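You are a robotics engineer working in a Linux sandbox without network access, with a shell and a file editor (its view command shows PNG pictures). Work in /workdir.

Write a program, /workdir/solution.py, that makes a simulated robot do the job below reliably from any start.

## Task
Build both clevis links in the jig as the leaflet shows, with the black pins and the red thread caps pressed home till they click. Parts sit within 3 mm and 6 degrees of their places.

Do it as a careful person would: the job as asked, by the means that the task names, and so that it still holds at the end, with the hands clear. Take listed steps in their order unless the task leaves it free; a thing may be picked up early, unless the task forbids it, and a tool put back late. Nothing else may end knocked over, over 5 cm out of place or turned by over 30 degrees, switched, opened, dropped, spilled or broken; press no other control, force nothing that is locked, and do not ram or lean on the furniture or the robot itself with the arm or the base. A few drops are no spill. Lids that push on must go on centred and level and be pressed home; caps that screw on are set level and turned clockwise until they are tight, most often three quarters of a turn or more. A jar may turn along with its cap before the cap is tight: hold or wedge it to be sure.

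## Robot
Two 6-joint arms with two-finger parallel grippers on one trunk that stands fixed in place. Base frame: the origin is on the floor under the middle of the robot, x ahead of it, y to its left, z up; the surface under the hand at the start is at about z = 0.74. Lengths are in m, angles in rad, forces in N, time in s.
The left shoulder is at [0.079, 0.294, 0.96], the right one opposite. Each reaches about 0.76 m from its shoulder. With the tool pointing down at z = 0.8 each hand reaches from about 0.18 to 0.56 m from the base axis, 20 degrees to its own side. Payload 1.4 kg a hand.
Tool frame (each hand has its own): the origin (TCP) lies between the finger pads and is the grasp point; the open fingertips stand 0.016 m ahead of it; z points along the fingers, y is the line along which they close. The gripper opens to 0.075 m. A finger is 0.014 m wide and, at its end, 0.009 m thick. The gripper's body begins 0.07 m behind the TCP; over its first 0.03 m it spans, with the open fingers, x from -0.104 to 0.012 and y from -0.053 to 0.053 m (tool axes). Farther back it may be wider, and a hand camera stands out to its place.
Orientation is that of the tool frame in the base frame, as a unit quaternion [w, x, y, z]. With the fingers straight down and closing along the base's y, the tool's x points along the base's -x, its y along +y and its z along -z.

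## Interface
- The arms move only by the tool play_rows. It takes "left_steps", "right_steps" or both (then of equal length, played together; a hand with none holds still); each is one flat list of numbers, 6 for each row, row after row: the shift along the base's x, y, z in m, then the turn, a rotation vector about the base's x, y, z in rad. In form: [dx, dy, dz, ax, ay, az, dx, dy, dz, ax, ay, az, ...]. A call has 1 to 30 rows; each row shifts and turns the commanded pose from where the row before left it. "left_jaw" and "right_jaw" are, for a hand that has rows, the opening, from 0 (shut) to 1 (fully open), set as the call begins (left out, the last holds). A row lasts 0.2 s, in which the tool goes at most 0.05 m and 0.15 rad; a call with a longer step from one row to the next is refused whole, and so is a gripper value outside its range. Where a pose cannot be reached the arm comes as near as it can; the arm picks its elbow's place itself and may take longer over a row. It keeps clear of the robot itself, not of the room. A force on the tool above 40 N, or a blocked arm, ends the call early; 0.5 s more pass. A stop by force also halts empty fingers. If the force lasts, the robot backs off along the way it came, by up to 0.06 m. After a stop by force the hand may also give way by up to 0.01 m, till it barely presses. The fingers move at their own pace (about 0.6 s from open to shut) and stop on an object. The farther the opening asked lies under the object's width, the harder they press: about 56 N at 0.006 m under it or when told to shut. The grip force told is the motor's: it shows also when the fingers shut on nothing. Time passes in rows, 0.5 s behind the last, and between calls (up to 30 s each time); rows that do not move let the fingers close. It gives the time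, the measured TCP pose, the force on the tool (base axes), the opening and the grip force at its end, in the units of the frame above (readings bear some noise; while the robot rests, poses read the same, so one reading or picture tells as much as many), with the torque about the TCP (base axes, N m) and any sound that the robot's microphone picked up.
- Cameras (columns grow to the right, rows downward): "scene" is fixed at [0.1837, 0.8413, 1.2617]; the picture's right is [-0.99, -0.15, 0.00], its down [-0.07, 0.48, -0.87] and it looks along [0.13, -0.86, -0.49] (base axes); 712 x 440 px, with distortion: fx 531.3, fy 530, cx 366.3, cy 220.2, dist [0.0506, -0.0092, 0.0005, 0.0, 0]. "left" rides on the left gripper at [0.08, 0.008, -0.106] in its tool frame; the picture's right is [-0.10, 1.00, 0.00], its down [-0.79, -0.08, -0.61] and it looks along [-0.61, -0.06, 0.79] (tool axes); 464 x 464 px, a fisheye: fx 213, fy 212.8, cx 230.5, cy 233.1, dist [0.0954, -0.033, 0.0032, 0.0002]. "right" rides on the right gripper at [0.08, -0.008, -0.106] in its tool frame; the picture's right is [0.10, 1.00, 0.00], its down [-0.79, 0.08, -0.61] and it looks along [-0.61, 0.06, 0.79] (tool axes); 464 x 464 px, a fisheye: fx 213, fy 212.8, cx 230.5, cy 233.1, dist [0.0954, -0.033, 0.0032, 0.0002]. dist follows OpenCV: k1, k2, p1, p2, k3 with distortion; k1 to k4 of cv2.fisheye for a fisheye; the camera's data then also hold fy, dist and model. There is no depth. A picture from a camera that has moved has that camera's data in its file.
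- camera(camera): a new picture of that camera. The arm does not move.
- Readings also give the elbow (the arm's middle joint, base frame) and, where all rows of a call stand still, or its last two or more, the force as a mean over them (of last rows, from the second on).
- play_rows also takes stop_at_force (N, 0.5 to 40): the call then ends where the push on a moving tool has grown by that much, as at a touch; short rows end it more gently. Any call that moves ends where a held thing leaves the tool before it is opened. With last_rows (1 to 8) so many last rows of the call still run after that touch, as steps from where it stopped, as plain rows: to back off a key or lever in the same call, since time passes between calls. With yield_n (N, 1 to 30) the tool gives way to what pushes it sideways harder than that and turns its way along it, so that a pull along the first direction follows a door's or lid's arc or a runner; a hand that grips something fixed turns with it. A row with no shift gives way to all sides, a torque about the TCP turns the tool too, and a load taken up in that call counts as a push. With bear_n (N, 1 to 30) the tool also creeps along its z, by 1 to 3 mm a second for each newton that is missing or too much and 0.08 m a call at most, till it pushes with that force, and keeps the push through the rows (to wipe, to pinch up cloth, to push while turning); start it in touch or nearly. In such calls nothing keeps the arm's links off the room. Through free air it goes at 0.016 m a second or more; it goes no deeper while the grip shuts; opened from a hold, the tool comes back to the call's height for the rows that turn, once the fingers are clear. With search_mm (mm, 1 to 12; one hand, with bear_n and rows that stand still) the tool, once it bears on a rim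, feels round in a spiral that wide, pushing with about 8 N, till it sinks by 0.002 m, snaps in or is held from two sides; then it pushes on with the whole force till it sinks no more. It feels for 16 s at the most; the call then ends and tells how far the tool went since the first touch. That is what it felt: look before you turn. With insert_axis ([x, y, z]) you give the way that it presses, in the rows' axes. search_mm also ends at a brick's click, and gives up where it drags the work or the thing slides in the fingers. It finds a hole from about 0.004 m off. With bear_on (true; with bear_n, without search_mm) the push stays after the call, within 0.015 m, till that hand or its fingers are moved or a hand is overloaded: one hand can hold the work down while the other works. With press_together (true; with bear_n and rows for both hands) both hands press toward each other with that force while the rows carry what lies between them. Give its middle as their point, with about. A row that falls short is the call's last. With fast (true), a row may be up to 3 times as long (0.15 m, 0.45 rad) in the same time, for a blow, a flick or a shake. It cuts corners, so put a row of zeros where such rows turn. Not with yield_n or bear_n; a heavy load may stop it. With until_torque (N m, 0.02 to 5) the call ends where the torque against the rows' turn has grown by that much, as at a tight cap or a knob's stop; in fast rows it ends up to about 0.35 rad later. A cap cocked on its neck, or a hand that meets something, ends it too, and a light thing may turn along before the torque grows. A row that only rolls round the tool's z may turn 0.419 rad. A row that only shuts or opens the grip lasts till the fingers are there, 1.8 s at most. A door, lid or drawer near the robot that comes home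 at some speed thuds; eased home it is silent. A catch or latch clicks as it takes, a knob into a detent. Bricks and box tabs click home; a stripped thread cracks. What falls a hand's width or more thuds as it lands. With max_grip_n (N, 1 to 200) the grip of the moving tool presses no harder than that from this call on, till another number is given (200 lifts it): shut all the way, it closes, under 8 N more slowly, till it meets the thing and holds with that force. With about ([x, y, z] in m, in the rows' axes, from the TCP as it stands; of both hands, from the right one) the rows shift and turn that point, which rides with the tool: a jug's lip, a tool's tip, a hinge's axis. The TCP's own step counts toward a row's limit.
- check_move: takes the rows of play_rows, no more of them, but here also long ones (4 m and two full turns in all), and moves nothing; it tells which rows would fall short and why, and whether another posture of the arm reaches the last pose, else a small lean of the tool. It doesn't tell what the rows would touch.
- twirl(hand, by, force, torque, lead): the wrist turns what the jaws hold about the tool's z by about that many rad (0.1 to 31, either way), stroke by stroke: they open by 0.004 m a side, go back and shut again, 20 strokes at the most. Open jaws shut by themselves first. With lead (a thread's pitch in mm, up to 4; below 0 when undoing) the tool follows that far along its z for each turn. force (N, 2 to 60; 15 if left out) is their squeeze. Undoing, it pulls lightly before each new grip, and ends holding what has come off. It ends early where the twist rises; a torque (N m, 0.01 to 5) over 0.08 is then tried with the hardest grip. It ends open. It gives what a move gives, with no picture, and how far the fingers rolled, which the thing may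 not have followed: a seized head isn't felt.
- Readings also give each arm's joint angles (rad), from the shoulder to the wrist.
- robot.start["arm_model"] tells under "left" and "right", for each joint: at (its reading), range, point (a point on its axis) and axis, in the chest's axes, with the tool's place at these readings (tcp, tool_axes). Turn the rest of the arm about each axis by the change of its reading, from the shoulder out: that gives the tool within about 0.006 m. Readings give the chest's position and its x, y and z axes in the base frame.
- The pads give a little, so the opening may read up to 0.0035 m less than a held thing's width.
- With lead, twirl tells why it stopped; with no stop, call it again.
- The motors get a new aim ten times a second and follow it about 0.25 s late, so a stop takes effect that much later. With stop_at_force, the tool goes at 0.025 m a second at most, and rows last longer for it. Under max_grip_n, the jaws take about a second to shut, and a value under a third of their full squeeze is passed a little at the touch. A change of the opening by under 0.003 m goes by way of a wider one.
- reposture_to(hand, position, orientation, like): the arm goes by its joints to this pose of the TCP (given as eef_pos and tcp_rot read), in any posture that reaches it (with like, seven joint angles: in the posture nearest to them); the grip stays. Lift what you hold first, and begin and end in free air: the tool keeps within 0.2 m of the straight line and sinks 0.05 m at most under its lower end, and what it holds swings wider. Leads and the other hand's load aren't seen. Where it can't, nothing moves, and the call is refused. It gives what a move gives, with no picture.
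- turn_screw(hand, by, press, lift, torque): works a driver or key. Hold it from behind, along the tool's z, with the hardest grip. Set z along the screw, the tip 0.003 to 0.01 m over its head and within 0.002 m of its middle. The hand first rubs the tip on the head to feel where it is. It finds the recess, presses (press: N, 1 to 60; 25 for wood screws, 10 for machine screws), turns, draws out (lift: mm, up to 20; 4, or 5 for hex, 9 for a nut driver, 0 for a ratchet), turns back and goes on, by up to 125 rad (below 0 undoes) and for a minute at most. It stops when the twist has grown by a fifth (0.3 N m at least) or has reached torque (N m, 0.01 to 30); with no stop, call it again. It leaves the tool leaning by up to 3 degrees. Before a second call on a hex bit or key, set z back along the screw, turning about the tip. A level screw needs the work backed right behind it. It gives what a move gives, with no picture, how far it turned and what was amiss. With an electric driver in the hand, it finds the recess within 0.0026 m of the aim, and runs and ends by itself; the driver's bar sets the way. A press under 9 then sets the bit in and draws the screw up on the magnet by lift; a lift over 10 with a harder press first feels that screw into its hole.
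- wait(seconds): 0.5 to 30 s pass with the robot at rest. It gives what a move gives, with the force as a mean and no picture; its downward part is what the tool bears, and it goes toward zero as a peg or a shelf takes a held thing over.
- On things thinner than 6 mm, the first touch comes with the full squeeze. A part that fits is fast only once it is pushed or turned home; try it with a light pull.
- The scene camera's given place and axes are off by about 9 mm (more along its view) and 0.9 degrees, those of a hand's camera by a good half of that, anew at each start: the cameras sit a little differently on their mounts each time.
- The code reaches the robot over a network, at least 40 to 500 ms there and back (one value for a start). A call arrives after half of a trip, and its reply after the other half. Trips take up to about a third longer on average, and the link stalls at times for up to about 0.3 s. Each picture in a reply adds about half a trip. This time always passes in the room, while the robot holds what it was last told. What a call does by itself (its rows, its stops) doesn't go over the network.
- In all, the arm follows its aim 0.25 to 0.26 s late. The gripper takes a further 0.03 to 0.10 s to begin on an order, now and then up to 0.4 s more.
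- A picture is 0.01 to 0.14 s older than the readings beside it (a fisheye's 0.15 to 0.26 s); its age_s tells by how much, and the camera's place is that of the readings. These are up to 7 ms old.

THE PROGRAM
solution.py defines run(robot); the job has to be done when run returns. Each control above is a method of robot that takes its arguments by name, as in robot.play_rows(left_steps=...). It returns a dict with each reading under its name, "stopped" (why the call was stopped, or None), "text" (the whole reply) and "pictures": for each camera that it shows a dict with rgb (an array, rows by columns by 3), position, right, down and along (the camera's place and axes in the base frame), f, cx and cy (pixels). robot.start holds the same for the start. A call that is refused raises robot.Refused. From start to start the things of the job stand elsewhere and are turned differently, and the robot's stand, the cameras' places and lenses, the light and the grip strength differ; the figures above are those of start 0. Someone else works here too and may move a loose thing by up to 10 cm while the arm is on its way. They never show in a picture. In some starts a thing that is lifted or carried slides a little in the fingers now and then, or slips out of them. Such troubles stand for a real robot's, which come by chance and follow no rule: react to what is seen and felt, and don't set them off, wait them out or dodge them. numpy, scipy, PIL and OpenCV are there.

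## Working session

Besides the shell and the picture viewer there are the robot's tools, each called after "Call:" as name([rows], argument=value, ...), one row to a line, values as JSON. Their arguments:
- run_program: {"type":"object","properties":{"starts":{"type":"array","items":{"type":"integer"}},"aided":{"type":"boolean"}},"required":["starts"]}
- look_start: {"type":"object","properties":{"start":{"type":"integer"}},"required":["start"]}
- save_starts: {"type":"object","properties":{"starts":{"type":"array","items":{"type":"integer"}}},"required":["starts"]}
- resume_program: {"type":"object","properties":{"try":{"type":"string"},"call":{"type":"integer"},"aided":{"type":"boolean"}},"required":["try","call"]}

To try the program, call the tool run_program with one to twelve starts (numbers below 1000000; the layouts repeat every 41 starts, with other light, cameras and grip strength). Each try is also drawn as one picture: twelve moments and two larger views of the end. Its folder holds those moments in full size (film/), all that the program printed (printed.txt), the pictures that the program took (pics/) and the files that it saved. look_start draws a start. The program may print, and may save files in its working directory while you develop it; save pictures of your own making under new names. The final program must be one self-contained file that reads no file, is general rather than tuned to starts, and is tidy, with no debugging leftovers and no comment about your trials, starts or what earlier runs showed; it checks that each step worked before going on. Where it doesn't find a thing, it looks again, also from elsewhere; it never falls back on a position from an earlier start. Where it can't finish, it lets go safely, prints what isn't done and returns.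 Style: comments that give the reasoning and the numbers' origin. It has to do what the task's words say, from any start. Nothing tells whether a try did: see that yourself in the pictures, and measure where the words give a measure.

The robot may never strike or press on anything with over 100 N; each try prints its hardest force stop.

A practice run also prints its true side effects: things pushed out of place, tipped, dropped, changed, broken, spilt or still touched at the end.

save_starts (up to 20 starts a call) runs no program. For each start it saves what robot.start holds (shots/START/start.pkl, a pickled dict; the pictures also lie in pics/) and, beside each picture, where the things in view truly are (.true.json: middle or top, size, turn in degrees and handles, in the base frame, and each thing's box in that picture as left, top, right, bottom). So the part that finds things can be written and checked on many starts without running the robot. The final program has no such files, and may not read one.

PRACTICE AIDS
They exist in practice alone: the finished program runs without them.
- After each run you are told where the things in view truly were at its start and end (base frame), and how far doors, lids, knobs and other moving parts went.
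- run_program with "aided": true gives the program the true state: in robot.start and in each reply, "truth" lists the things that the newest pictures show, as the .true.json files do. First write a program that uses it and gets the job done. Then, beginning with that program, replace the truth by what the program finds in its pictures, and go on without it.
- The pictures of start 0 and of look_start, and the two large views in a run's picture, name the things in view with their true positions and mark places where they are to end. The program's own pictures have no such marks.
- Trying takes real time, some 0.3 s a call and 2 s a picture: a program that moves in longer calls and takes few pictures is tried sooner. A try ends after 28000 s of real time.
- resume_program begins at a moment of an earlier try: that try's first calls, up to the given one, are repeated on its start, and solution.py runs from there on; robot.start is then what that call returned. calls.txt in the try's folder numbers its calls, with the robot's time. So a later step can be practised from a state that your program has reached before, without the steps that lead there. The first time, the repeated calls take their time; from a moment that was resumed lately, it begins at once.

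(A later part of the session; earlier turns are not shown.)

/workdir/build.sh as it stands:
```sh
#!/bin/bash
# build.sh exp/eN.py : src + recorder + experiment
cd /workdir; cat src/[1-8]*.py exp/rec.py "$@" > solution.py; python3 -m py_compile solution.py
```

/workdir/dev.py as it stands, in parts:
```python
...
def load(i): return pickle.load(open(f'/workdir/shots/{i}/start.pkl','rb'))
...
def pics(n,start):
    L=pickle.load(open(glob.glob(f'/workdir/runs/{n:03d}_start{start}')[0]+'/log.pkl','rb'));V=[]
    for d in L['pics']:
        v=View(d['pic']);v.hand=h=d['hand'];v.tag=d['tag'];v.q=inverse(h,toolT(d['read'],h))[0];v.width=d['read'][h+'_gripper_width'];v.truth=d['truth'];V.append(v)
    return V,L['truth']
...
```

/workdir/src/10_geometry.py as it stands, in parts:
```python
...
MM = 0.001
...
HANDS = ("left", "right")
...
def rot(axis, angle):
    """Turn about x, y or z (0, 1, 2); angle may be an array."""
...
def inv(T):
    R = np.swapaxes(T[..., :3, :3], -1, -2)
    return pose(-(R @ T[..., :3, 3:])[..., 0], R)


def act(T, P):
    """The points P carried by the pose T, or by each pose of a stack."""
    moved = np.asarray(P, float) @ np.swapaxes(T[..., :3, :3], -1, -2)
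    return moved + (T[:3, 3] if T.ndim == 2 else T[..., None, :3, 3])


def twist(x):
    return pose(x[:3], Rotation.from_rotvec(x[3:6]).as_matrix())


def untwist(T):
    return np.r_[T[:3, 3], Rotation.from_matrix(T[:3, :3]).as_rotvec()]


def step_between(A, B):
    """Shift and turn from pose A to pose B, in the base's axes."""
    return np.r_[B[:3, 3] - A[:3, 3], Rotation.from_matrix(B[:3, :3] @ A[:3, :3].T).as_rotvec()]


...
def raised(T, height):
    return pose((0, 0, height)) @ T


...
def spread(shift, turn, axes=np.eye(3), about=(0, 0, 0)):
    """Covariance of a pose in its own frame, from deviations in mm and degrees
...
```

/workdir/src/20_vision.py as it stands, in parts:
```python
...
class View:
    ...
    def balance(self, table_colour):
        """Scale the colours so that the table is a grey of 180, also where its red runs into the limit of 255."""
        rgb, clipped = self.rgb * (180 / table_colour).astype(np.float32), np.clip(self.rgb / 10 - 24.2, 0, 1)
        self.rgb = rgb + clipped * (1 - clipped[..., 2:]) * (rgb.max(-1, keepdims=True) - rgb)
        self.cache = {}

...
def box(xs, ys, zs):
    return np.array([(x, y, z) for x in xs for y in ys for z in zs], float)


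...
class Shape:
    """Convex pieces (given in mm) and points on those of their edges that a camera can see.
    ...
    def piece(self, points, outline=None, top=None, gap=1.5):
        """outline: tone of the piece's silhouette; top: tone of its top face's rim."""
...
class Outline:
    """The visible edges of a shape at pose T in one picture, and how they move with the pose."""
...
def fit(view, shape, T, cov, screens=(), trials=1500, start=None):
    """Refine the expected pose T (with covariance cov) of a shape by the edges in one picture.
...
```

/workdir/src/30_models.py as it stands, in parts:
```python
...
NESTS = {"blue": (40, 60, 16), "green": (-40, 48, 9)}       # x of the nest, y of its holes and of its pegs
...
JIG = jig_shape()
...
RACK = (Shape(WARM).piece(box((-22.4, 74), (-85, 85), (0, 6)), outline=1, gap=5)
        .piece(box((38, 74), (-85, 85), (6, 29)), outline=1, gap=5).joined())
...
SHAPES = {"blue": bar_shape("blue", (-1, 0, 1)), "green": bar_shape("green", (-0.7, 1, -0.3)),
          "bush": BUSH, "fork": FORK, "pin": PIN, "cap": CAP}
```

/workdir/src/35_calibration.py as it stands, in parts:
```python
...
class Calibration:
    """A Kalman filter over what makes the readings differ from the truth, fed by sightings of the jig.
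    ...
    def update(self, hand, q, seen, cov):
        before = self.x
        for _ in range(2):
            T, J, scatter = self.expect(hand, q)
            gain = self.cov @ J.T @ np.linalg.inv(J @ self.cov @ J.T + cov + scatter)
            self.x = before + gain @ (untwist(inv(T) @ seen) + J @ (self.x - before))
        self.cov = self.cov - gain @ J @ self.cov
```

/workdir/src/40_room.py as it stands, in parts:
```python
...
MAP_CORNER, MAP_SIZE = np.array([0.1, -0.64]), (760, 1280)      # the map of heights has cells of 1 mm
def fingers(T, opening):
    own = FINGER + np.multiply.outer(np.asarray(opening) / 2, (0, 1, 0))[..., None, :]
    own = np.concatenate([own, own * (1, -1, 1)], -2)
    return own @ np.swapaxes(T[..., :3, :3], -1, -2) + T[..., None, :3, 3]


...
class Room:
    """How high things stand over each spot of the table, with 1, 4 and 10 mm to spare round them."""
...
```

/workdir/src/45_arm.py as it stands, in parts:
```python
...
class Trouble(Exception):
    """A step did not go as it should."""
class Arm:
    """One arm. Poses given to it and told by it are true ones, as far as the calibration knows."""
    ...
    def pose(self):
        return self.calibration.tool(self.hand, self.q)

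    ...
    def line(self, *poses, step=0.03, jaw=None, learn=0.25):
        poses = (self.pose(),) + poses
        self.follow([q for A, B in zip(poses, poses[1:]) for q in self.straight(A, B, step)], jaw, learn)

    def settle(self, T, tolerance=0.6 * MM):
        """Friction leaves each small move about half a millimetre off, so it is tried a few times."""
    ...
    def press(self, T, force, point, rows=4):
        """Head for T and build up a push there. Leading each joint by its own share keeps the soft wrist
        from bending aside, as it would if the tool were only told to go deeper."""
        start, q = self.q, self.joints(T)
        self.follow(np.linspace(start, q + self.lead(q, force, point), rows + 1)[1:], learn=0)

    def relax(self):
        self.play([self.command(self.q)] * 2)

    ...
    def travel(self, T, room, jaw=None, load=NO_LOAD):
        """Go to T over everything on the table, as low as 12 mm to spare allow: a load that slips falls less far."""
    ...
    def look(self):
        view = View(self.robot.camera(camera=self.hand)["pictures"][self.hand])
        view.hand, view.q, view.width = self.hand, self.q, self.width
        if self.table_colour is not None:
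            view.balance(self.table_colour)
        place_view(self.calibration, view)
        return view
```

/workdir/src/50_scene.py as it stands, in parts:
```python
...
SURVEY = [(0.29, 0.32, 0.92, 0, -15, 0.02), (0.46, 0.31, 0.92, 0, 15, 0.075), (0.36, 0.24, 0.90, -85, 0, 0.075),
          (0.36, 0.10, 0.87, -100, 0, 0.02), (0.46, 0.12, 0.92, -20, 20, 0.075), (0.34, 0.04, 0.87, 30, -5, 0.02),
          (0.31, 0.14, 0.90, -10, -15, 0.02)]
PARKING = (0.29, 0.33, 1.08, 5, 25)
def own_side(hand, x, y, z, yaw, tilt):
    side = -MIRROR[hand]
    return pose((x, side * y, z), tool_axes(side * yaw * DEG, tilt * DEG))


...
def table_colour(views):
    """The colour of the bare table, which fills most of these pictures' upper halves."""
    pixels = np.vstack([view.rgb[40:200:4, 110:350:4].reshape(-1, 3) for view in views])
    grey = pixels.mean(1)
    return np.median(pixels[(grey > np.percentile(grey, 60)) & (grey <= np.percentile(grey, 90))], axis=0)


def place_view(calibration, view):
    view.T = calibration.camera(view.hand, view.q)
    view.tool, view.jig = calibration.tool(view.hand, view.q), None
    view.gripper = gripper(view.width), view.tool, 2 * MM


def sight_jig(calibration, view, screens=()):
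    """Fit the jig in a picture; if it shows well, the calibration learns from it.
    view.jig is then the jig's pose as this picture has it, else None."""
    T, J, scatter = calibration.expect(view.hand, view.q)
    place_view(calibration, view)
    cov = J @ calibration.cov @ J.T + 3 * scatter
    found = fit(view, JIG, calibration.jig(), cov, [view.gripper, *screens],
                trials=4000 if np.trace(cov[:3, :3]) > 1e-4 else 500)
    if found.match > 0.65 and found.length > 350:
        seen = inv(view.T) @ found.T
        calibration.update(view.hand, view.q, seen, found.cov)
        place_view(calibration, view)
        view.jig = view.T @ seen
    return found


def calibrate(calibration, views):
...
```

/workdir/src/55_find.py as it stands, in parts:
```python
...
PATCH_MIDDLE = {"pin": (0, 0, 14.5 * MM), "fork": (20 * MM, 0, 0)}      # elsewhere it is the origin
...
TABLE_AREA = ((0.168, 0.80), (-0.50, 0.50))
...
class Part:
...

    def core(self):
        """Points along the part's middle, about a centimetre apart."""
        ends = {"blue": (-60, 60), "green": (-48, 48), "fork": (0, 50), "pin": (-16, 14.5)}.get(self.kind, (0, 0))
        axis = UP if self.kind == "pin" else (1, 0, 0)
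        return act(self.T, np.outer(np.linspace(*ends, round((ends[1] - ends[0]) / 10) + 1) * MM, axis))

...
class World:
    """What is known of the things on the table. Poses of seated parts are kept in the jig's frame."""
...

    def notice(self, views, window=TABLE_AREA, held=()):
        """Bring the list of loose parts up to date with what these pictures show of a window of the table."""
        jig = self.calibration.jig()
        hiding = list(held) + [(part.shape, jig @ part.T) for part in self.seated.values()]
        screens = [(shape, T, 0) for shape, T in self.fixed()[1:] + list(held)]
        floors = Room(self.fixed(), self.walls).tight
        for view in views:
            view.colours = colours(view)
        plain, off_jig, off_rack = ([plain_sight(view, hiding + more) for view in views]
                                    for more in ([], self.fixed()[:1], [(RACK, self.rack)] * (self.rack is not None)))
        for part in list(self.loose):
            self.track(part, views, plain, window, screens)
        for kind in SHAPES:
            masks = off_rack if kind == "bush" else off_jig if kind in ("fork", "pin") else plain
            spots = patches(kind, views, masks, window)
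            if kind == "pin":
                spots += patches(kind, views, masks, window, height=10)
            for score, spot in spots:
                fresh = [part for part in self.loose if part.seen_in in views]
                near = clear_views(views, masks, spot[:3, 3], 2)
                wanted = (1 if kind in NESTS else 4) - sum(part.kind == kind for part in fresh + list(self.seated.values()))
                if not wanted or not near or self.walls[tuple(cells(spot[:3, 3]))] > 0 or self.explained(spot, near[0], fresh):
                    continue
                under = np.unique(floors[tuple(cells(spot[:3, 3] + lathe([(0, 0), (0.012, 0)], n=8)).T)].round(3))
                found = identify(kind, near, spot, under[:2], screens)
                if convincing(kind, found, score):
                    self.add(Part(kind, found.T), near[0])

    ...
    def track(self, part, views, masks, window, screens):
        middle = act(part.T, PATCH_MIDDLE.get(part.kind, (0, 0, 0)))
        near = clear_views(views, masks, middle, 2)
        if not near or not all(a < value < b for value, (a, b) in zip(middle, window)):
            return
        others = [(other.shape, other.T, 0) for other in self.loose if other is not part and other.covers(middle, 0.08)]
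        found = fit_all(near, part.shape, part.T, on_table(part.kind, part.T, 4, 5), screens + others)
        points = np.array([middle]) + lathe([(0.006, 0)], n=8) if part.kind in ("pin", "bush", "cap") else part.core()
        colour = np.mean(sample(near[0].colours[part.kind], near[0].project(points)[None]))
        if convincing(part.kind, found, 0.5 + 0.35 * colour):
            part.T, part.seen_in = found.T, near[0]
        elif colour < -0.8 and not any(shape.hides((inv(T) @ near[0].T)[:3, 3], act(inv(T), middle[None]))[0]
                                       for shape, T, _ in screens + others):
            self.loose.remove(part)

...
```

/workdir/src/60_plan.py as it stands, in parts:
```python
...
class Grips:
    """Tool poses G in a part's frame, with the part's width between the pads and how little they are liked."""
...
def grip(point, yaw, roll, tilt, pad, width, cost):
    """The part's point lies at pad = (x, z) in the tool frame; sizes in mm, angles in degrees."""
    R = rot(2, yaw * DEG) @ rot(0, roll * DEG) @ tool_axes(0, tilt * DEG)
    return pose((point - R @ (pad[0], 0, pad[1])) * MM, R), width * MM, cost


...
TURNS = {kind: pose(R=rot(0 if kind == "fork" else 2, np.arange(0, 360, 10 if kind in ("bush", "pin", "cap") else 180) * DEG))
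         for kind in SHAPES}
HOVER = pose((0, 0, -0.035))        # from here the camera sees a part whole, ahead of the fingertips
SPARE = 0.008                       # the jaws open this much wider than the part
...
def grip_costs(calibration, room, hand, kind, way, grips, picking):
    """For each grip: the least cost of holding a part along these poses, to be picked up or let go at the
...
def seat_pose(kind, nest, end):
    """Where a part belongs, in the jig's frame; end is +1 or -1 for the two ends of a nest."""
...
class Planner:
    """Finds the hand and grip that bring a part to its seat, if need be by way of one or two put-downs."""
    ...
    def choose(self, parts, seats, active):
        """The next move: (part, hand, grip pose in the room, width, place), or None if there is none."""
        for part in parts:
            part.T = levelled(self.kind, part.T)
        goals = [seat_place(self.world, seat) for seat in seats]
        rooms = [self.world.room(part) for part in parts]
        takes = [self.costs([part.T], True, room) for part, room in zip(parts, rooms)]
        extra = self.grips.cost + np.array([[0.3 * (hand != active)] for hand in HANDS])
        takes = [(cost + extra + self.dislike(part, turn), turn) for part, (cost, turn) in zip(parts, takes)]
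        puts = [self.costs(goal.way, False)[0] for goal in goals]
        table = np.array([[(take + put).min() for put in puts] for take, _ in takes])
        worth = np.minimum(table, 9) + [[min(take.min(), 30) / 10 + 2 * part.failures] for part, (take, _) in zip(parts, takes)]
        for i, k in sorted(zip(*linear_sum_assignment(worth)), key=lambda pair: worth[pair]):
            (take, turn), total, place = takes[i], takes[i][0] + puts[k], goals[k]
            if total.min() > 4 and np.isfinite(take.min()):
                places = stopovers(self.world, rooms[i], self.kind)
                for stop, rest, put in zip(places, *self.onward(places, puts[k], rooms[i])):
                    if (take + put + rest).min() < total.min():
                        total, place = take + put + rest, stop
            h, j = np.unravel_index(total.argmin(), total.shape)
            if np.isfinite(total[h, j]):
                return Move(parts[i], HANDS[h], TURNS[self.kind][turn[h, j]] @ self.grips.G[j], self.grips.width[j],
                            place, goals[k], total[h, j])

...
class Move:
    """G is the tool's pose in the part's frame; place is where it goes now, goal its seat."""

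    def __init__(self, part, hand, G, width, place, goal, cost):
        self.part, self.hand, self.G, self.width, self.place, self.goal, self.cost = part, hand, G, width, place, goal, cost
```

```bash
cd /workdir && cat > src/70_skills.py <<'E'


# ---------------------------------------------------------------- handling one part

PAD = np.array([0, 0, 11 * MM])             # where the pads hold, in the tool frame


class Load:
    """A part in a hand; H is its pose in the tool frame."""

    def __init__(self, part, H, width):
        self.part, self.shape, self.H, self.width = part, part.shape, H, width
        # The pads centre it and square it; its height is known from the table that it lay on.
        self.cov = self.scatter((1.2, 0.3, 0.8), (1, 1, 1))

    def scatter(self, shift, turn):
        """A covariance from deviations along the tool's axes."""
        G = inv(self.H)
        return spread(shift, turn, G[:3, :3], act(G, PAD))

    def refit(self, view):
        """Measure how the part lies in the fingers. Its distance from the camera hardly shows, so what is
        known already is kept unless the picture clearly says that it has slid."""
        T, screens = view.tool @ self.H, [view.gripper]
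        found = fit(view, self.shape, T, self.cov + self.scatter((0.3, 0.2, 0.3), 0.5), screens, 300)
        slid = fit(view, self.shape, T, self.cov + self.scatter((3, 0.5, 3), (3, 8, 3)), screens, 2000)
        say("   held", fmt(step_between(self.H, inv(view.tool) @ found.T)), "m%.2f s%.2f l%d" % (found.match, found.support, found.length), fmt(step_between(self.H, inv(view.tool) @ slid.T)), "m%.2f s%.2f" % (slid.match, slid.support))  #dbg
        if slid.support > found.support + 0.1 and slid.match > found.match:
            found = slid
        if found.match > 0.45:
            self.H, self.cov = inv(view.tool) @ found.T, found.cov
        keep(view, self.shape, view.tool @ self.H, "held")  #dbg
        return found.match > 0.45

    def points(self):
        return act(self.H, np.vstack(self.shape.corners)[::3])


def base_of(seat):
    """The seat of the part that this one goes into or onto."""
    kind, nest, end = seat
    return {"bush": (nest, nest, 0), "pin": ("fork", nest, end), "cap": ("fork", nest, end)}.get(kind)


class Worker:
    """One arm at work on one part."""

    def __init__(self, arm, world, move):
        self.arm, self.world, self.move, self.kind = arm, world, move, move.part.kind
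        self.load = None

    def pick(self):
        arm, world, move, part = self.arm, self.world, self.move, self.move.part
        planned = part.T
        arm.travel(planned @ move.G @ HOVER, world.room(), move.width + SPARE)
        view = arm.look()
        world.notice([view], [(value - 0.02, value + 0.02) for value in part.middle()[:2]], kinds=())
        keep(view, part.shape, part.T, "hover")  #dbg
        say("   hover", fmt(step_between(planned, part.T)), part.seen_in is view)  #dbg
        if part.seen_in is not view:
            raise Trouble(f"the {self.kind} is not where it was")
        T = part.T @ move.G
        arm.line(T @ pose((0, 0, -0.012)), T, step=0.012)
        arm.settle(T, 1.2 * MM)
        # Shutting, the pads move the part only along their own y and square it to themselves.
        missed = untwist(inv(arm.pose()) @ T) * (1, 0, 1, 0, 1, 0)
        arm.grip(0, max_grip_n=200)
        say("   width", arm.width / MM, move.width / MM, fmt(missed))  #dbg
        if not -4 * MM < arm.width - move.width < 2 * MM:
            raise Trouble(f"the fingers did not get the {self.kind}")
        self.load = Load(part, twist(missed) @ inv(move.G), arm.width)
        world.loose.remove(part)
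        arm.line(raised(arm.pose(), 0.025), step=0.013)
        self.load.refit(arm.look())

    def carry(self, place):
        """Take the part to the start of its way in, turned as suits the hand best."""
        grips = Grips([(inv(self.load.H), self.move.width, 0)])
        cost, turn = grip_costs(self.world.calibration, self.world.room(), self.arm.hand, self.kind, place.way, grips, False)
        say("   carry", cost, turn)  #dbg
        self.turn = TURNS[self.kind][turn[0] if np.isfinite(cost[0]) else self.move.turn]
        self.arm.travel(self.tool_for(place.way[0]), self.world.room(), load=self.load.points())

    def tool_for(self, T, shift=(0, 0, 0)):
        """The tool's pose that puts the part at T, shifted by so many mm in that frame."""
        return T @ pose(np.multiply(shift, MM)) @ self.turn @ inv(self.load.H)

    def offset(self, T):
        """Where the part is, in mm in the frame T."""
        return (inv(T) @ self.arm.pose() @ self.load.H)[:3, 3] / MM

    def sight(self, seat, learn=False):
        """Look at the part and its seat together; returns the seat's pose."""
        world, view = self.world, self.arm.look()
        jig = world.calibration.jig()
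        screens = {key: (part.shape, jig @ part.T, 1.5 * MM) for key, part in world.seated.items()}
        if self.load:
            self.load.refit(view)
            screens["held"] = self.load.shape, view.tool @ self.load.H, 1.5 * MM
        found = sight_jig(world.calibration, view, screens.values(), learn)
        say("   jig m%.2f l%d" % (found.match, found.length), fmt(step_between(world.calibration.jig(), found.T)), np.sqrt(np.diag(found.cov)[:3]) / MM)  #dbg
        jig = world.calibration.jig() if view.jig is None else view.jig
        keep(view, JIG, jig, "jig", screens.values())  #dbg
        self.view, self.jig, base = view, jig, base_of(seat)
        if base is None:
            return jig @ seat_pose(*seat)
        part = world.seated[base]
        play = spread((0.4, 0.4, 0.2), (0.2, 0.2, 1)) if part.kind in NESTS else spread((1.5, 0.6, 0.2), (0.2, 0.2, 1))
        others = [view.gripper] + [screen for key, screen in screens.items() if key != base]
        found = fit(view, part.shape, jig @ part.T, play, others, 500)
        say("   base m%.2f l%d" % (found.match, found.length), fmt(untwist(inv(jig @ seat_pose(*base)) @ found.T)))  #dbg
        keep(view, part.shape, found.T, "base", others)  #dbg
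        if found.match > 0.5:
            part.T = inv(jig) @ found.T
        return jig @ part.T @ inv(seat_pose(*base)) @ seat_pose(*seat)

    def line_up(self, seat, T, shift, across, tolerance):
        """Bring the part to its seat T, shifted so, till a picture shows it there along the axes `across`."""
        for _ in range(4):
            self.arm.line(self.tool_for(T, shift), step=0.006, learn=0.5)
            T = self.sight(seat)
            say("   line_up", self.offset(T) - shift, fmt(step_between(self.tool_for(T, shift), self.arm.pose()))[3:])  #dbg
            if np.linalg.norm((self.offset(T) - shift)[across]) < tolerance:
                break
        return T

    def go_in(self, T, start, end):
        """Move the part along its seat's -z from `start` to `end` (mm); returns where it got to."""
        self.arm.line(self.tool_for(T, (0, 0, end)), step=0.002, learn=0)
        say("   go_in", end, self.offset(T), self.arm.heard)  #dbg
        return self.offset(T)[2]

    def enter(self, seat, T, mouth, depth):
        """Get the part's leading end through an opening that it meets `mouth` mm short of its seat."""
        for _ in range(5):
            T = self.line_up(seat, T, (0, 0, mouth + 3), [0, 1], 0.7)
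            if self.go_in(T, mouth + 3, mouth - depth - 3) < mouth - depth + 1:
                return T
            T = self.sight(seat)
            say("   blocked", self.offset(T))  #dbg
            self.arm.line(self.arm.pose() @ self.load.H @ pose((0, 0, 0.003)) @ inv(self.load.H), learn=0)
        raise Trouble(f"the {self.kind} does not go in")

    def press_home(self, T, forces):
        self.arm.heard = ""
        for force in forces:
            self.arm.press(self.tool_for(T), -T[:3, 2] * force, self.load.H[:3, 3])
            say("   press", force, self.offset(T), fmt(step_between(self.tool_for(T), self.arm.pose()))[3:], self.arm.heard)  #dbg
            if "click" in self.arm.heard:
                break
        self.arm.relax()

    def let_go(self):
        self.arm.grip(self.move.width + SPARE)
        self.load = None
        self.arm.line(raised(self.arm.pose(), 0.02), step=0.01)

    def slide_fork(self, seat, T):
        T = self.line_up(seat, T, (38, 0, 3), [1], 1.0)
        T = self.line_up(seat, T, (38, 0, 0), [1, 2], 1.0)
        for x in (24, 10, -3):
            self.arm.line(self.tool_for(T, (x, 0, 0)), step=0.003, learn=0)
            say("   slide", x, self.offset(T), fmt(step_between(self.tool_for(T), self.arm.pose()))[3:])  #dbg
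            T = self.sight(seat)
            say("      seen", self.offset(T))  #dbg
        self.arm.relax()

    def fit_in(self, place):
        seat = place.seat
        self.carry(place)
        T = self.sight(seat, learn=True)
        if self.kind == "fork":
            self.slide_fork(seat, T)
        else:
            mouth, forces = {"bush": (8.6, (3, 6)), "pin": (29.7, (5, 10, 15, 20, 25, 30)), "cap": (21, (5, 10, 15, 20, 25))}.get(self.kind, (9.3, (3,)))
            T = self.enter(seat, T, mouth, 4)
            if self.kind in ("pin", "cap"):
                for end in (15, 5):
                    self.go_in(T, 0, end)
            self.press_home(T, forces)
            self.sight(seat)
        part = self.load.part
        self.let_go()
        part.T = seat_pose(*seat)
        self.sight(seat)
        others = [self.view.gripper] + [(other.shape, self.jig @ other.T, 0) for other in self.world.seated.values()]
        found = fit(self.view, part.shape, self.jig @ part.T, spread((3, 1, 1) if self.kind == "fork" else (1, 1, 3), 1), others)
        say("   SEATED m%.2f" % found.match, fmt(untwist(inv(self.jig @ part.T) @ found.T)))  #dbg
        keep(self.view, part.shape, found.T, "seated", others)  #dbg
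        self.world.seated[seat] = part

    def put_down(self, place):
        self.carry(place)
        self.load.refit(self.arm.look())
        self.arm.line(self.tool_for(raised(place.way[-1], -2 * MM)), step=0.005, learn=0)
        self.arm.relax()
        part = self.load.part
        part.T = place.way[-1]
        self.let_go()
        self.world.loose.append(part)
E
cat > src/80_job.py <<'E'


# ---------------------------------------------------------------- the whole job

ORDER = ("blue", "green", "bush", "fork", "pin", "cap")         # the leaflet's steps


def seats_of(kind):
    return [(kind, kind, 0)] if kind in NESTS else [(kind, nest, end) for nest in NESTS for end in (1, -1)]


class Job:
    def __init__(self, robot):
        self.calibration = Calibration()
        self.arms = {hand: Arm(robot, hand, self.calibration) for hand in HANDS}
        self.world, self.active = None, None

    def room(self):
        if self.world:
            return self.world.room()
        # Until the table has been seen, the hands keep high over it and away from its far end and sides.
        walls = np.zeros(MAP_SIZE, np.float32)
        walls[470:] = walls[:, :200] = walls[:, -200:] = 2
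        return Room([(Shape().piece(box((100, 700), (-600, 600), (740, 800))), np.eye(4))], walls)

    def use(self, hand):
        """The hands cannot come within 0.2 m of each other, so one waits aside while the other works."""
        if self.active not in (None, hand):
            self.arms[self.active].travel(own_side(self.active, *PARKING), self.room())
        self.active = hand
        return self.arms[hand]

    def look_round(self):
        views = []
        # The hand that starts nearer the middle goes first; the other is already nearer its parking place.
        order = sorted(HANDS, key=lambda hand: abs(self.arms[hand].read[1, 3]))
        self.active = order[1]
        for hand in order:
            arm, own = self.use(hand), []
            for *place, opening in SURVEY:
                arm.travel(own_side(hand, *place), self.room(), opening)
                own.append(arm.look())
            arm.table_colour = table_colour(own)
            for view in own:
                view.balance(arm.table_colour)
            views += own
        if not calibrate(self.calibration, views):
            raise Trouble("the jig was not found")
        self.world = World(self.calibration, views)
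        self.world.notice(views)

    def step(self, kind, seats):
        parts = [part for part in self.world.loose if part.kind == kind]
        move = Planner(self.world, kind).choose(parts, seats, self.active)
        if move is None:
            raise Trouble(f"no way to handle a {kind}")
        say("MOVE", move.goal.seat, move.hand, "cost %.1f" % move.cost, move.part.T[:3, 3], ypr(move.part.T @ move.G), "direct" if move.place.seat else "via")  #dbg
        worker = Worker(self.use(move.hand), self.world, move)
        worker.pick()
        if move.place.seat:
            worker.fit_in(move.place)
        else:
            worker.put_down(move.place)
E
python3 - <<'E'
p='/workdir/src/50_scene.py';s=open(p).read()
s=s.replace('''def sight_jig(calibration, view, screens=()):
    """Fit the jig in a picture; if it shows well, the calibration learns from it.
''','''def sight_jig(calibration, view, screens=(), learn=True):
    """Fit the jig in a picture; if it shows well, the calibration may learn from it.
''').replace('''        calibration.update(view.hand, view.q, seen, found.cov)
        place_view(calibration, view)
''','''        if learn:
            calibration.update(view.hand, view.q, seen, found.cov)
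            place_view(calibration, view)
''')
open(p,'w').write(s)
p='/workdir/src/55_find.py';s=open(p).read()
s=s.replace('''    def core(self):''','''    def middle(self):
        return act(self.T, PATCH_MIDDLE.get(self.kind, (0, 0, 0)))

    def core(self):''')
s=s.replace("def notice(self, views, window=TABLE_AREA, held=()):","def notice(self, views, window=TABLE_AREA, held=(), kinds=tuple(SHAPES)):").replace("        for kind in SHAPES:\n            masks","        for kind in kinds:\n            masks")
s=s.replace("        middle = act(part.T, PATCH_MIDDLE.get(part.kind, (0, 0, 0)))\n","        middle = part.middle()\n")
open(p,'w').write(s)
p='/workdir/src/60_plan.py';s=open(p).read()
s=s.replace('''                return Move(parts[i], HANDS[h], TURNS[self.kind][turn[h, j]] @ self.grips.G[j], self.grips.width[j],
                            place, goals[k], total[h, j])''','''                G = TURNS[self.kind][turn[h, j]] @ self.grips.G[j]
                last = grip_costs(self.world.calibration, rooms[i], HANDS[h], self.kind, place.way,
                                  Grips([(G, self.grips.width[j], 0)]), False)[1][0]
                return Move(parts[i], HANDS[h], G, self.grips.width[j], place, last, goals[k], total[h, j])''')
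s=s.replace('''    def __init__(self, part, hand, G, width, place, goal, cost):
        self.part, self.hand, self.G, self.width, self.place, self.goal, self.cost = part, hand, G, width, place, goal, cost''','''    def __init__(self, part, hand, G, width, place, turn, goal, cost):
        self.part, self.hand, self.G, self.width = part, hand, G, width
        self.place, self.turn, self.goal, self.cost = place, turn, goal, cost''')
open(p,'w').write(s)
E
cat > exp/rec.py <<'E'
import pickle,time,traceback
np.set_printoptions(precision=2,suppress=True,linewidth=200)
def fmt(x): return np.r_[x[:3]*1000,np.degrees(x[3:])]
def ypr(T):
    R=T[:3,:3];y=R[:,1];yaw=np.arctan2(-y[0],y[1]);M=rot(2,-yaw)@R;roll=np.arctan2(M[2,1],M[1,1]);M=rot(0,-roll)@M
    return '%d/%d/%d'%tuple(np.round(np.degrees([yaw,roll,np.arctan2(M[0,2],-M[2,2])])))
REC=[None];LOG=[];KEPT=[]
def say(*a):
    r=REC[0];line='%4d %4.0f '%(r.calls,r.last.get('time',0))+' '.join(('%.2f'%x if isinstance(x,float) else ' '.join(str(x).split())) for x in a)
    with open('log.txt','a') as f: f.write(line+'\n')
def keep(view,shape,T,tag,screens=()):
    name=[k for k,s in dict(SHAPES,jig=JIG,rack=RACK).items() if s is shape][0]
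    KEPT.append(dict(call=REC[0].pics[-1]['call'],tag=tag,name=name,T=T,cam=view.T,tool=view.tool,uv=Outline(view,shape,T,[view.gripper,*screens]).uv.astype(np.float32)))
class Rec:
    def __init__(s,r): s.r=r;s.start=r.start;s.pics=[];s.tag='';s.last=r.start;s.calls=0;s.Refused=r.Refused;s.texts=[];REC[0]=s;s.keys=set(r.start)
    def play_rows(s,**k):
        s.calls+=1;s.last=r=s.r.play_rows(**k);s.texts.append((s.calls,s.tag,k,r['text']))
        extra=[l for l in r['text'].split('\n') if not l.startswith(('time','left_','right_','chest','left joints','right joints'))]
        if extra or set(r)-s.keys: say('   TEXT',extra,{a:r[a] for a in set(r)-s.keys})
        return r
    def check_move(s,**k): s.calls+=1;return s.r.check_move(**k)
    def camera(s,camera):
        s.calls+=1;r=s.r.camera(camera=camera);p=dict(r['pictures'][camera]);p.pop('rgb')
        s.pics.append(dict(call=s.calls,pic=p,hand=camera,tag=s.tag,truth=r.get('truth'),read={k:v for k,v in s.last.items() if k not in('pictures','truth','text')}));return r
def dump(job=None):
    r=REC[0];pickle.dump(dict(pics=r.pics,texts=r.texts,kept=KEPT,truth=r.start.get('truth'),calibration=job and job.calibration.__dict__,colour=job and {h:a.table_colour for h,a in job.arms.items()}),open('log.pkl','wb'))
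E
cat > exp/e9.py <<'E'
def run(robot):
    robot=Rec(robot);job=Job(robot);t0=time.time()
    try:
        job.look_round();say('found',[p.kind for p in job.world.loose])
        for kind in ('blue','bush','fork','pin','cap'):
            seat=(kind,'blue',0 if kind=='blue' else -1)
            while seat not in job.world.seated: job.step(kind,[seat])
    except Exception as e: say(traceback.format_exc()[-600:]);print(repr(e)[:200])
    dump(job);print('wall',time.time()-t0)
E
cat >> dev.py <<'E'
def say(*a): pass
def keep(*a): pass
E
./build.sh exp/e9.py && echo ok
```

```text
ok
```

Call:
run_program(starts=[3,4,7,8], aided=true)

```text
start 3: the program ran to its end; ended at 285 s after 195 calls; force stops 0; side effects: link cap2 is still touched; picture: runs/013_start3/film.png
truly, at the start (base frame, m): blue link bar middle [0.537, 0.057, 0.745], turned -58.0 degrees; bronze bush middle [0.439, -0.2, 0.745], turned 27.0 degrees; steel clevis fork middle [0.332, 0.321, 0.752], turned 69.0 degrees; bronze bush middle [0.646, -0.042, 0.745], turned 75.0 degrees; steel clevis fork middle [0.402, 0.312, 0.752], turned 109.0 degrees; green link bar middle [0.636, 0.068, 0.745], turned -90.0 degrees; bronze bush middle [0.435, -0.15, 0.745], turned -61.0 degrees; steel clevis fork middle [0.464, 0.301, 0.752], turned 105.0 degrees; bronze bush middle [0.349, -0.205, 0.745], turned -5.0 degrees; steel clevis fork middle [0.592, 0.235, 0.752], turned 89.0 degrees; black lock pin middle [0.555, -0.065, 0.761], turned -19.0 degrees; red thread cap middle [0.5, -0.13, 0.754], turned -91.0 degrees; black lock pin middle [0.757, -0.221, 0.761], turned 70.0 degrees; red thread cap middle [0.499, -0.17, 0.754], turned -91.0 degrees; black lock pin middle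 [0.427, -0.3, 0.761], turned 176.0 degrees; red thread cap middle [0.498, -0.21, 0.754], turned -91.0 degrees
truly, at the end (base frame, m): blue link bar middle [0.435, 0.05, 0.763], turned -90.0 degrees; bronze bush middle [0.439, -0.2, 0.745], turned 27.0 degrees; steel clevis fork middle [0.435, -0.032, 0.764], turned -91.0 degrees; bronze bush middle [0.646, -0.042, 0.745], turned 75.0 degrees; steel clevis fork middle [0.402, 0.312, 0.752], turned 109.0 degrees; green link bar middle [0.636, 0.068, 0.745], turned -90.0 degrees; bronze bush middle [0.435, -0.15, 0.745], turned -61.0 degrees; steel clevis fork middle [0.464, 0.301, 0.752], turned 105.0 degrees; bronze bush middle [0.435, -0.01, 0.764], turned -90.0 degrees; steel clevis fork middle [0.592, 0.235, 0.752], turned 89.0 degrees; black lock pin middle [0.555, -0.065, 0.761], turned -19.0 degrees; red thread cap middle [0.5, -0.13, 0.754], turned -91.0 degrees; black lock pin middle [0.757, -0.221, 0.761], turned 70.0 degrees; red thread cap middle [0.433, -0.08, 0.761], turned 1.0 degrees; black lock pin middle [0.427, -0.3, 0.761], turned 176.0 degrees; red thread cap middle [0.498, -0.21, 0.754], turned -91.0 degrees
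Trouble('the cap does not go in')
wall 449.60965490341187

start 4: the program ran to its end; ended at 77 s after 32 calls; force stops 0; side effects: none; picture: runs/013_start4/film.png
truly, at the start (base frame, m): blue link bar middle [0.553, 0.014, 0.745], turned 89.0 degrees; bronze bush middle [0.506, -0.006, 0.745], turned -47.0 degrees; steel clevis fork middle [0.316, 0.271, 0.752], turned 83.0 degrees; bronze bush middle [0.731, -0.31, 0.745], turned 47.0 degrees; steel clevis fork middle [0.435, 0.273, 0.752], turned 111.0 degrees; green link bar middle [0.563, 0.171, 0.745], turned 178.0 degrees; bronze bush middle [0.323, -0.172, 0.745], turned 65.0 degrees; steel clevis fork middle [0.492, 0.245, 0.752], turned 86.0 degrees; bronze bush middle [0.292, -0.125, 0.745], turned 28.0 degrees; steel clevis fork middle [0.589, 0.279, 0.752], turned 48.0 degrees; black lock pin middle [0.664, 0.248, 0.761], turned 101.0 degrees; red thread cap middle [0.504, -0.125, 0.754], turned -80.0 degrees; black lock pin middle [0.613, 0.128, 0.761], turned 39.0 degrees; red thread cap middle [0.512, -0.164, 0.754], turned -80.0 degrees; black lock pin middle [0.629, -0.02, 0.761], turned -141.0 degrees; red thread cap middle [0.519, -0.204, 0.754], turned -80.0 degrees
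truly, at the end (base frame, m): blue link bar middle [0.595, 0.001, 0.745], turned 90.0 degrees; bronze bush middle [0.506, -0.006, 0.745], turned -47.0 degrees; steel clevis fork middle [0.316, 0.271, 0.752], turned 83.0 degrees; bronze bush middle [0.731, -0.31, 0.745], turned 47.0 degrees; steel clevis fork middle [0.435, 0.273, 0.752], turned 111.0 degrees; green link bar middle [0.563, 0.171, 0.745], turned 178.0 degrees; bronze bush middle [0.323, -0.172, 0.745], turned 65.0 degrees; steel clevis fork middle [0.492, 0.245, 0.752], turned 86.0 degrees; bronze bush middle [0.292, -0.125, 0.745], turned 28.0 degrees; steel clevis fork middle [0.589, 0.279, 0.752], turned 48.0 degrees; black lock pin middle [0.664, 0.248, 0.761], turned 101.0 degrees; red thread cap middle [0.504, -0.125, 0.754], turned -80.0 degrees; red thread cap middle [0.512, -0.164, 0.754], turned -80.0 degrees; black lock pin middle [0.629, -0.02, 0.761], turned -141.0 degrees; red thread cap middle [0.519, -0.204, 0.754], turned -80.0 degrees; black lock pin middle [0.595, -0.304, 0.761], turned -73.0 degrees
Trouble('the blue is not where it was')
wall 116.59794092178345

start 7: the program ran to its end; ended at 243 s after 149 calls; force stops 0; side effects: link cap1 is still touched; link fork3 is still touched; picture: runs/013_start7/film.png
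truly, at the start (base frame, m): blue link bar middle [0.5, -0.053, 0.745], turned -87.0 degrees; bronze bush middle [0.373, -0.239, 0.745], turned -162.0 degrees; steel clevis fork middle [0.251, 0.204, 0.752], turned 99.0 degrees; bronze bush middle [0.484, -0.391, 0.745], turned -144.0 degrees; steel clevis fork middle [0.487, 0.121, 0.752], turned 76.0 degrees; green link bar middle [0.555, 0.222, 0.745], turned -93.0 degrees; bronze bush middle [0.548, 0.083, 0.745], turned 111.0 degrees; steel clevis fork middle [0.311, 0.278, 0.752], turned 79.0 degrees; bronze bush middle [0.53, -0.36, 0.745], turned 52.0 degrees; steel clevis fork middle [0.42, 0.311, 0.752], turned 55.0 degrees; black lock pin middle [0.321, -0.37, 0.761], turned -62.0 degrees; red thread cap middle [0.487, -0.18, 0.754], turned -90.0 degrees; black lock pin middle [0.301, -0.186, 0.761], turned -24.0 degrees; red thread cap middle [0.487, -0.22, 0.754], turned -90.0 degrees; black lock pin middle [0.563, 0.002, 0.761], turned 105.0 degrees; red thread cap middle [0.487, -0.26, 0.754], turned -90.0 degrees
truly, at the end (base frame, m): blue link bar middle [0.385, 0.0, 0.763], turned -90.0 degrees; bronze bush middle [0.386, -0.059, 0.764], turned 126.0 degrees; steel clevis fork middle [0.251, 0.204, 0.752], turned 99.0 degrees; bronze bush middle [0.484, -0.391, 0.745], turned -144.0 degrees; steel clevis fork middle [0.487, 0.121, 0.752], turned 76.0 degrees; green link bar middle [0.555, 0.222, 0.745], turned -93.0 degrees; bronze bush middle [0.548, 0.083, 0.745], turned 111.0 degrees; steel clevis fork middle [0.385, -0.083, 0.764], turned 73.0 degrees; bronze bush middle [0.53, -0.36, 0.745], turned 52.0 degrees; steel clevis fork middle [0.42, 0.311, 0.752], turned 55.0 degrees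; black lock pin middle [0.321, -0.37, 0.761], turned -62.0 degrees; red thread cap middle [0.383, -0.114, 0.765], turned 0.0 degrees; black lock pin middle [0.385, -0.06, 0.768], turned -76.0 degrees; red thread cap middle [0.487, -0.22, 0.754], turned -90.0 degrees; black lock pin middle [0.563, 0.002, 0.761], turned 105.0 degrees; red thread cap middle [0.487, -0.26, 0.754], turned -90.0 degrees
Trouble('the right arm was stopped: stopped in row 10 (right hand): the arm was blocked (hand on something outside); the commanded pose is now the measured one')
wall 370.79466676712036

start 8: the program ran to its end; ended at 268 s after 158 calls; force stops 0; side effects: link cap3 is still touched; picture: runs/013_start8/film.png
truly, at the start (base frame, m): blue link bar middle [0.252, -0.092, 0.745], turned -43.0 degrees; bronze bush middle [0.484, -0.011, 0.745], turned -100.0 degrees; steel clevis fork middle [0.265, 0.357, 0.752], turned 101.0 degrees; bronze bush middle [0.379, -0.13, 0.745], turned -15.0 degrees; steel clevis fork middle [0.442, 0.225, 0.752], turned 62.0 degrees; green link bar middle [0.475, 0.36, 0.745], turned -84.0 degrees; bronze bush middle [0.563, 0.072, 0.745], turned 45.0 degrees; steel clevis fork middle [0.363, 0.317, 0.752], turned 102.0 degrees; bronze bush middle [0.463, -0.306, 0.745], turned -145.0 degrees; steel clevis fork middle [0.365, 0.41, 0.752], turned 94.0 degrees; black lock pin middle [0.544, -0.252, 0.761], turned 46.0 degrees; red thread cap middle [0.457, -0.068, 0.754], turned -92.0 degrees; black lock pin middle [0.498, 0.051, 0.761], turned 49.0 degrees; red thread cap middle [0.455, -0.108, 0.754], turned -92.0 degrees; black lock pin middle [0.37, -0.31, 0.761], turned 141.0 degrees; red thread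 cap middle [0.453, -0.148, 0.754], turned -92.0 degrees
truly, at the end (base frame, m): blue link bar middle [0.335, 0.1, 0.763], turned -90.0 degrees; steel clevis fork middle [0.265, 0.357, 0.752], turned 101.0 degrees; bronze bush middle [0.379, -0.13, 0.745], turned -15.0 degrees; steel clevis fork middle [0.442, 0.225, 0.752], turned 62.0 degrees; green link bar middle [0.475, 0.36, 0.745], turned -84.0 degrees; bronze bush middle [0.563, 0.072, 0.745], turned 45.0 degrees; steel clevis fork middle [0.335, 0.017, 0.764], turned -77.0 degrees; steel clevis fork middle [0.365, 0.41, 0.752], turned 94.0 degrees; black lock pin middle [0.544, -0.252, 0.761], turned 46.0 degrees; red thread cap middle [0.457, -0.068, 0.754], turned -92.0 degrees; black lock pin middle [0.515, 0.057, 0.748], turned 68.0 degrees; red thread cap middle [0.455, -0.108, 0.754], turned -92.0 degrees; black lock pin middle [0.37, -0.31, 0.761], turned 141.0 degrees; red thread cap middle [0.336, -0.013, 0.764], turned -3.0 degrees; black lock pin middle [0.335, 0.039, 0.769], turned -157.0 degrees; red thread cap middle [0.452, -0.188, 0.754], turned -92.0 degrees
Trouble('the right arm was stopped: stopped in row 6 (right hand): the arm was blocked; the commanded pose is now the measured one')
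wall 414.53274941444397
```

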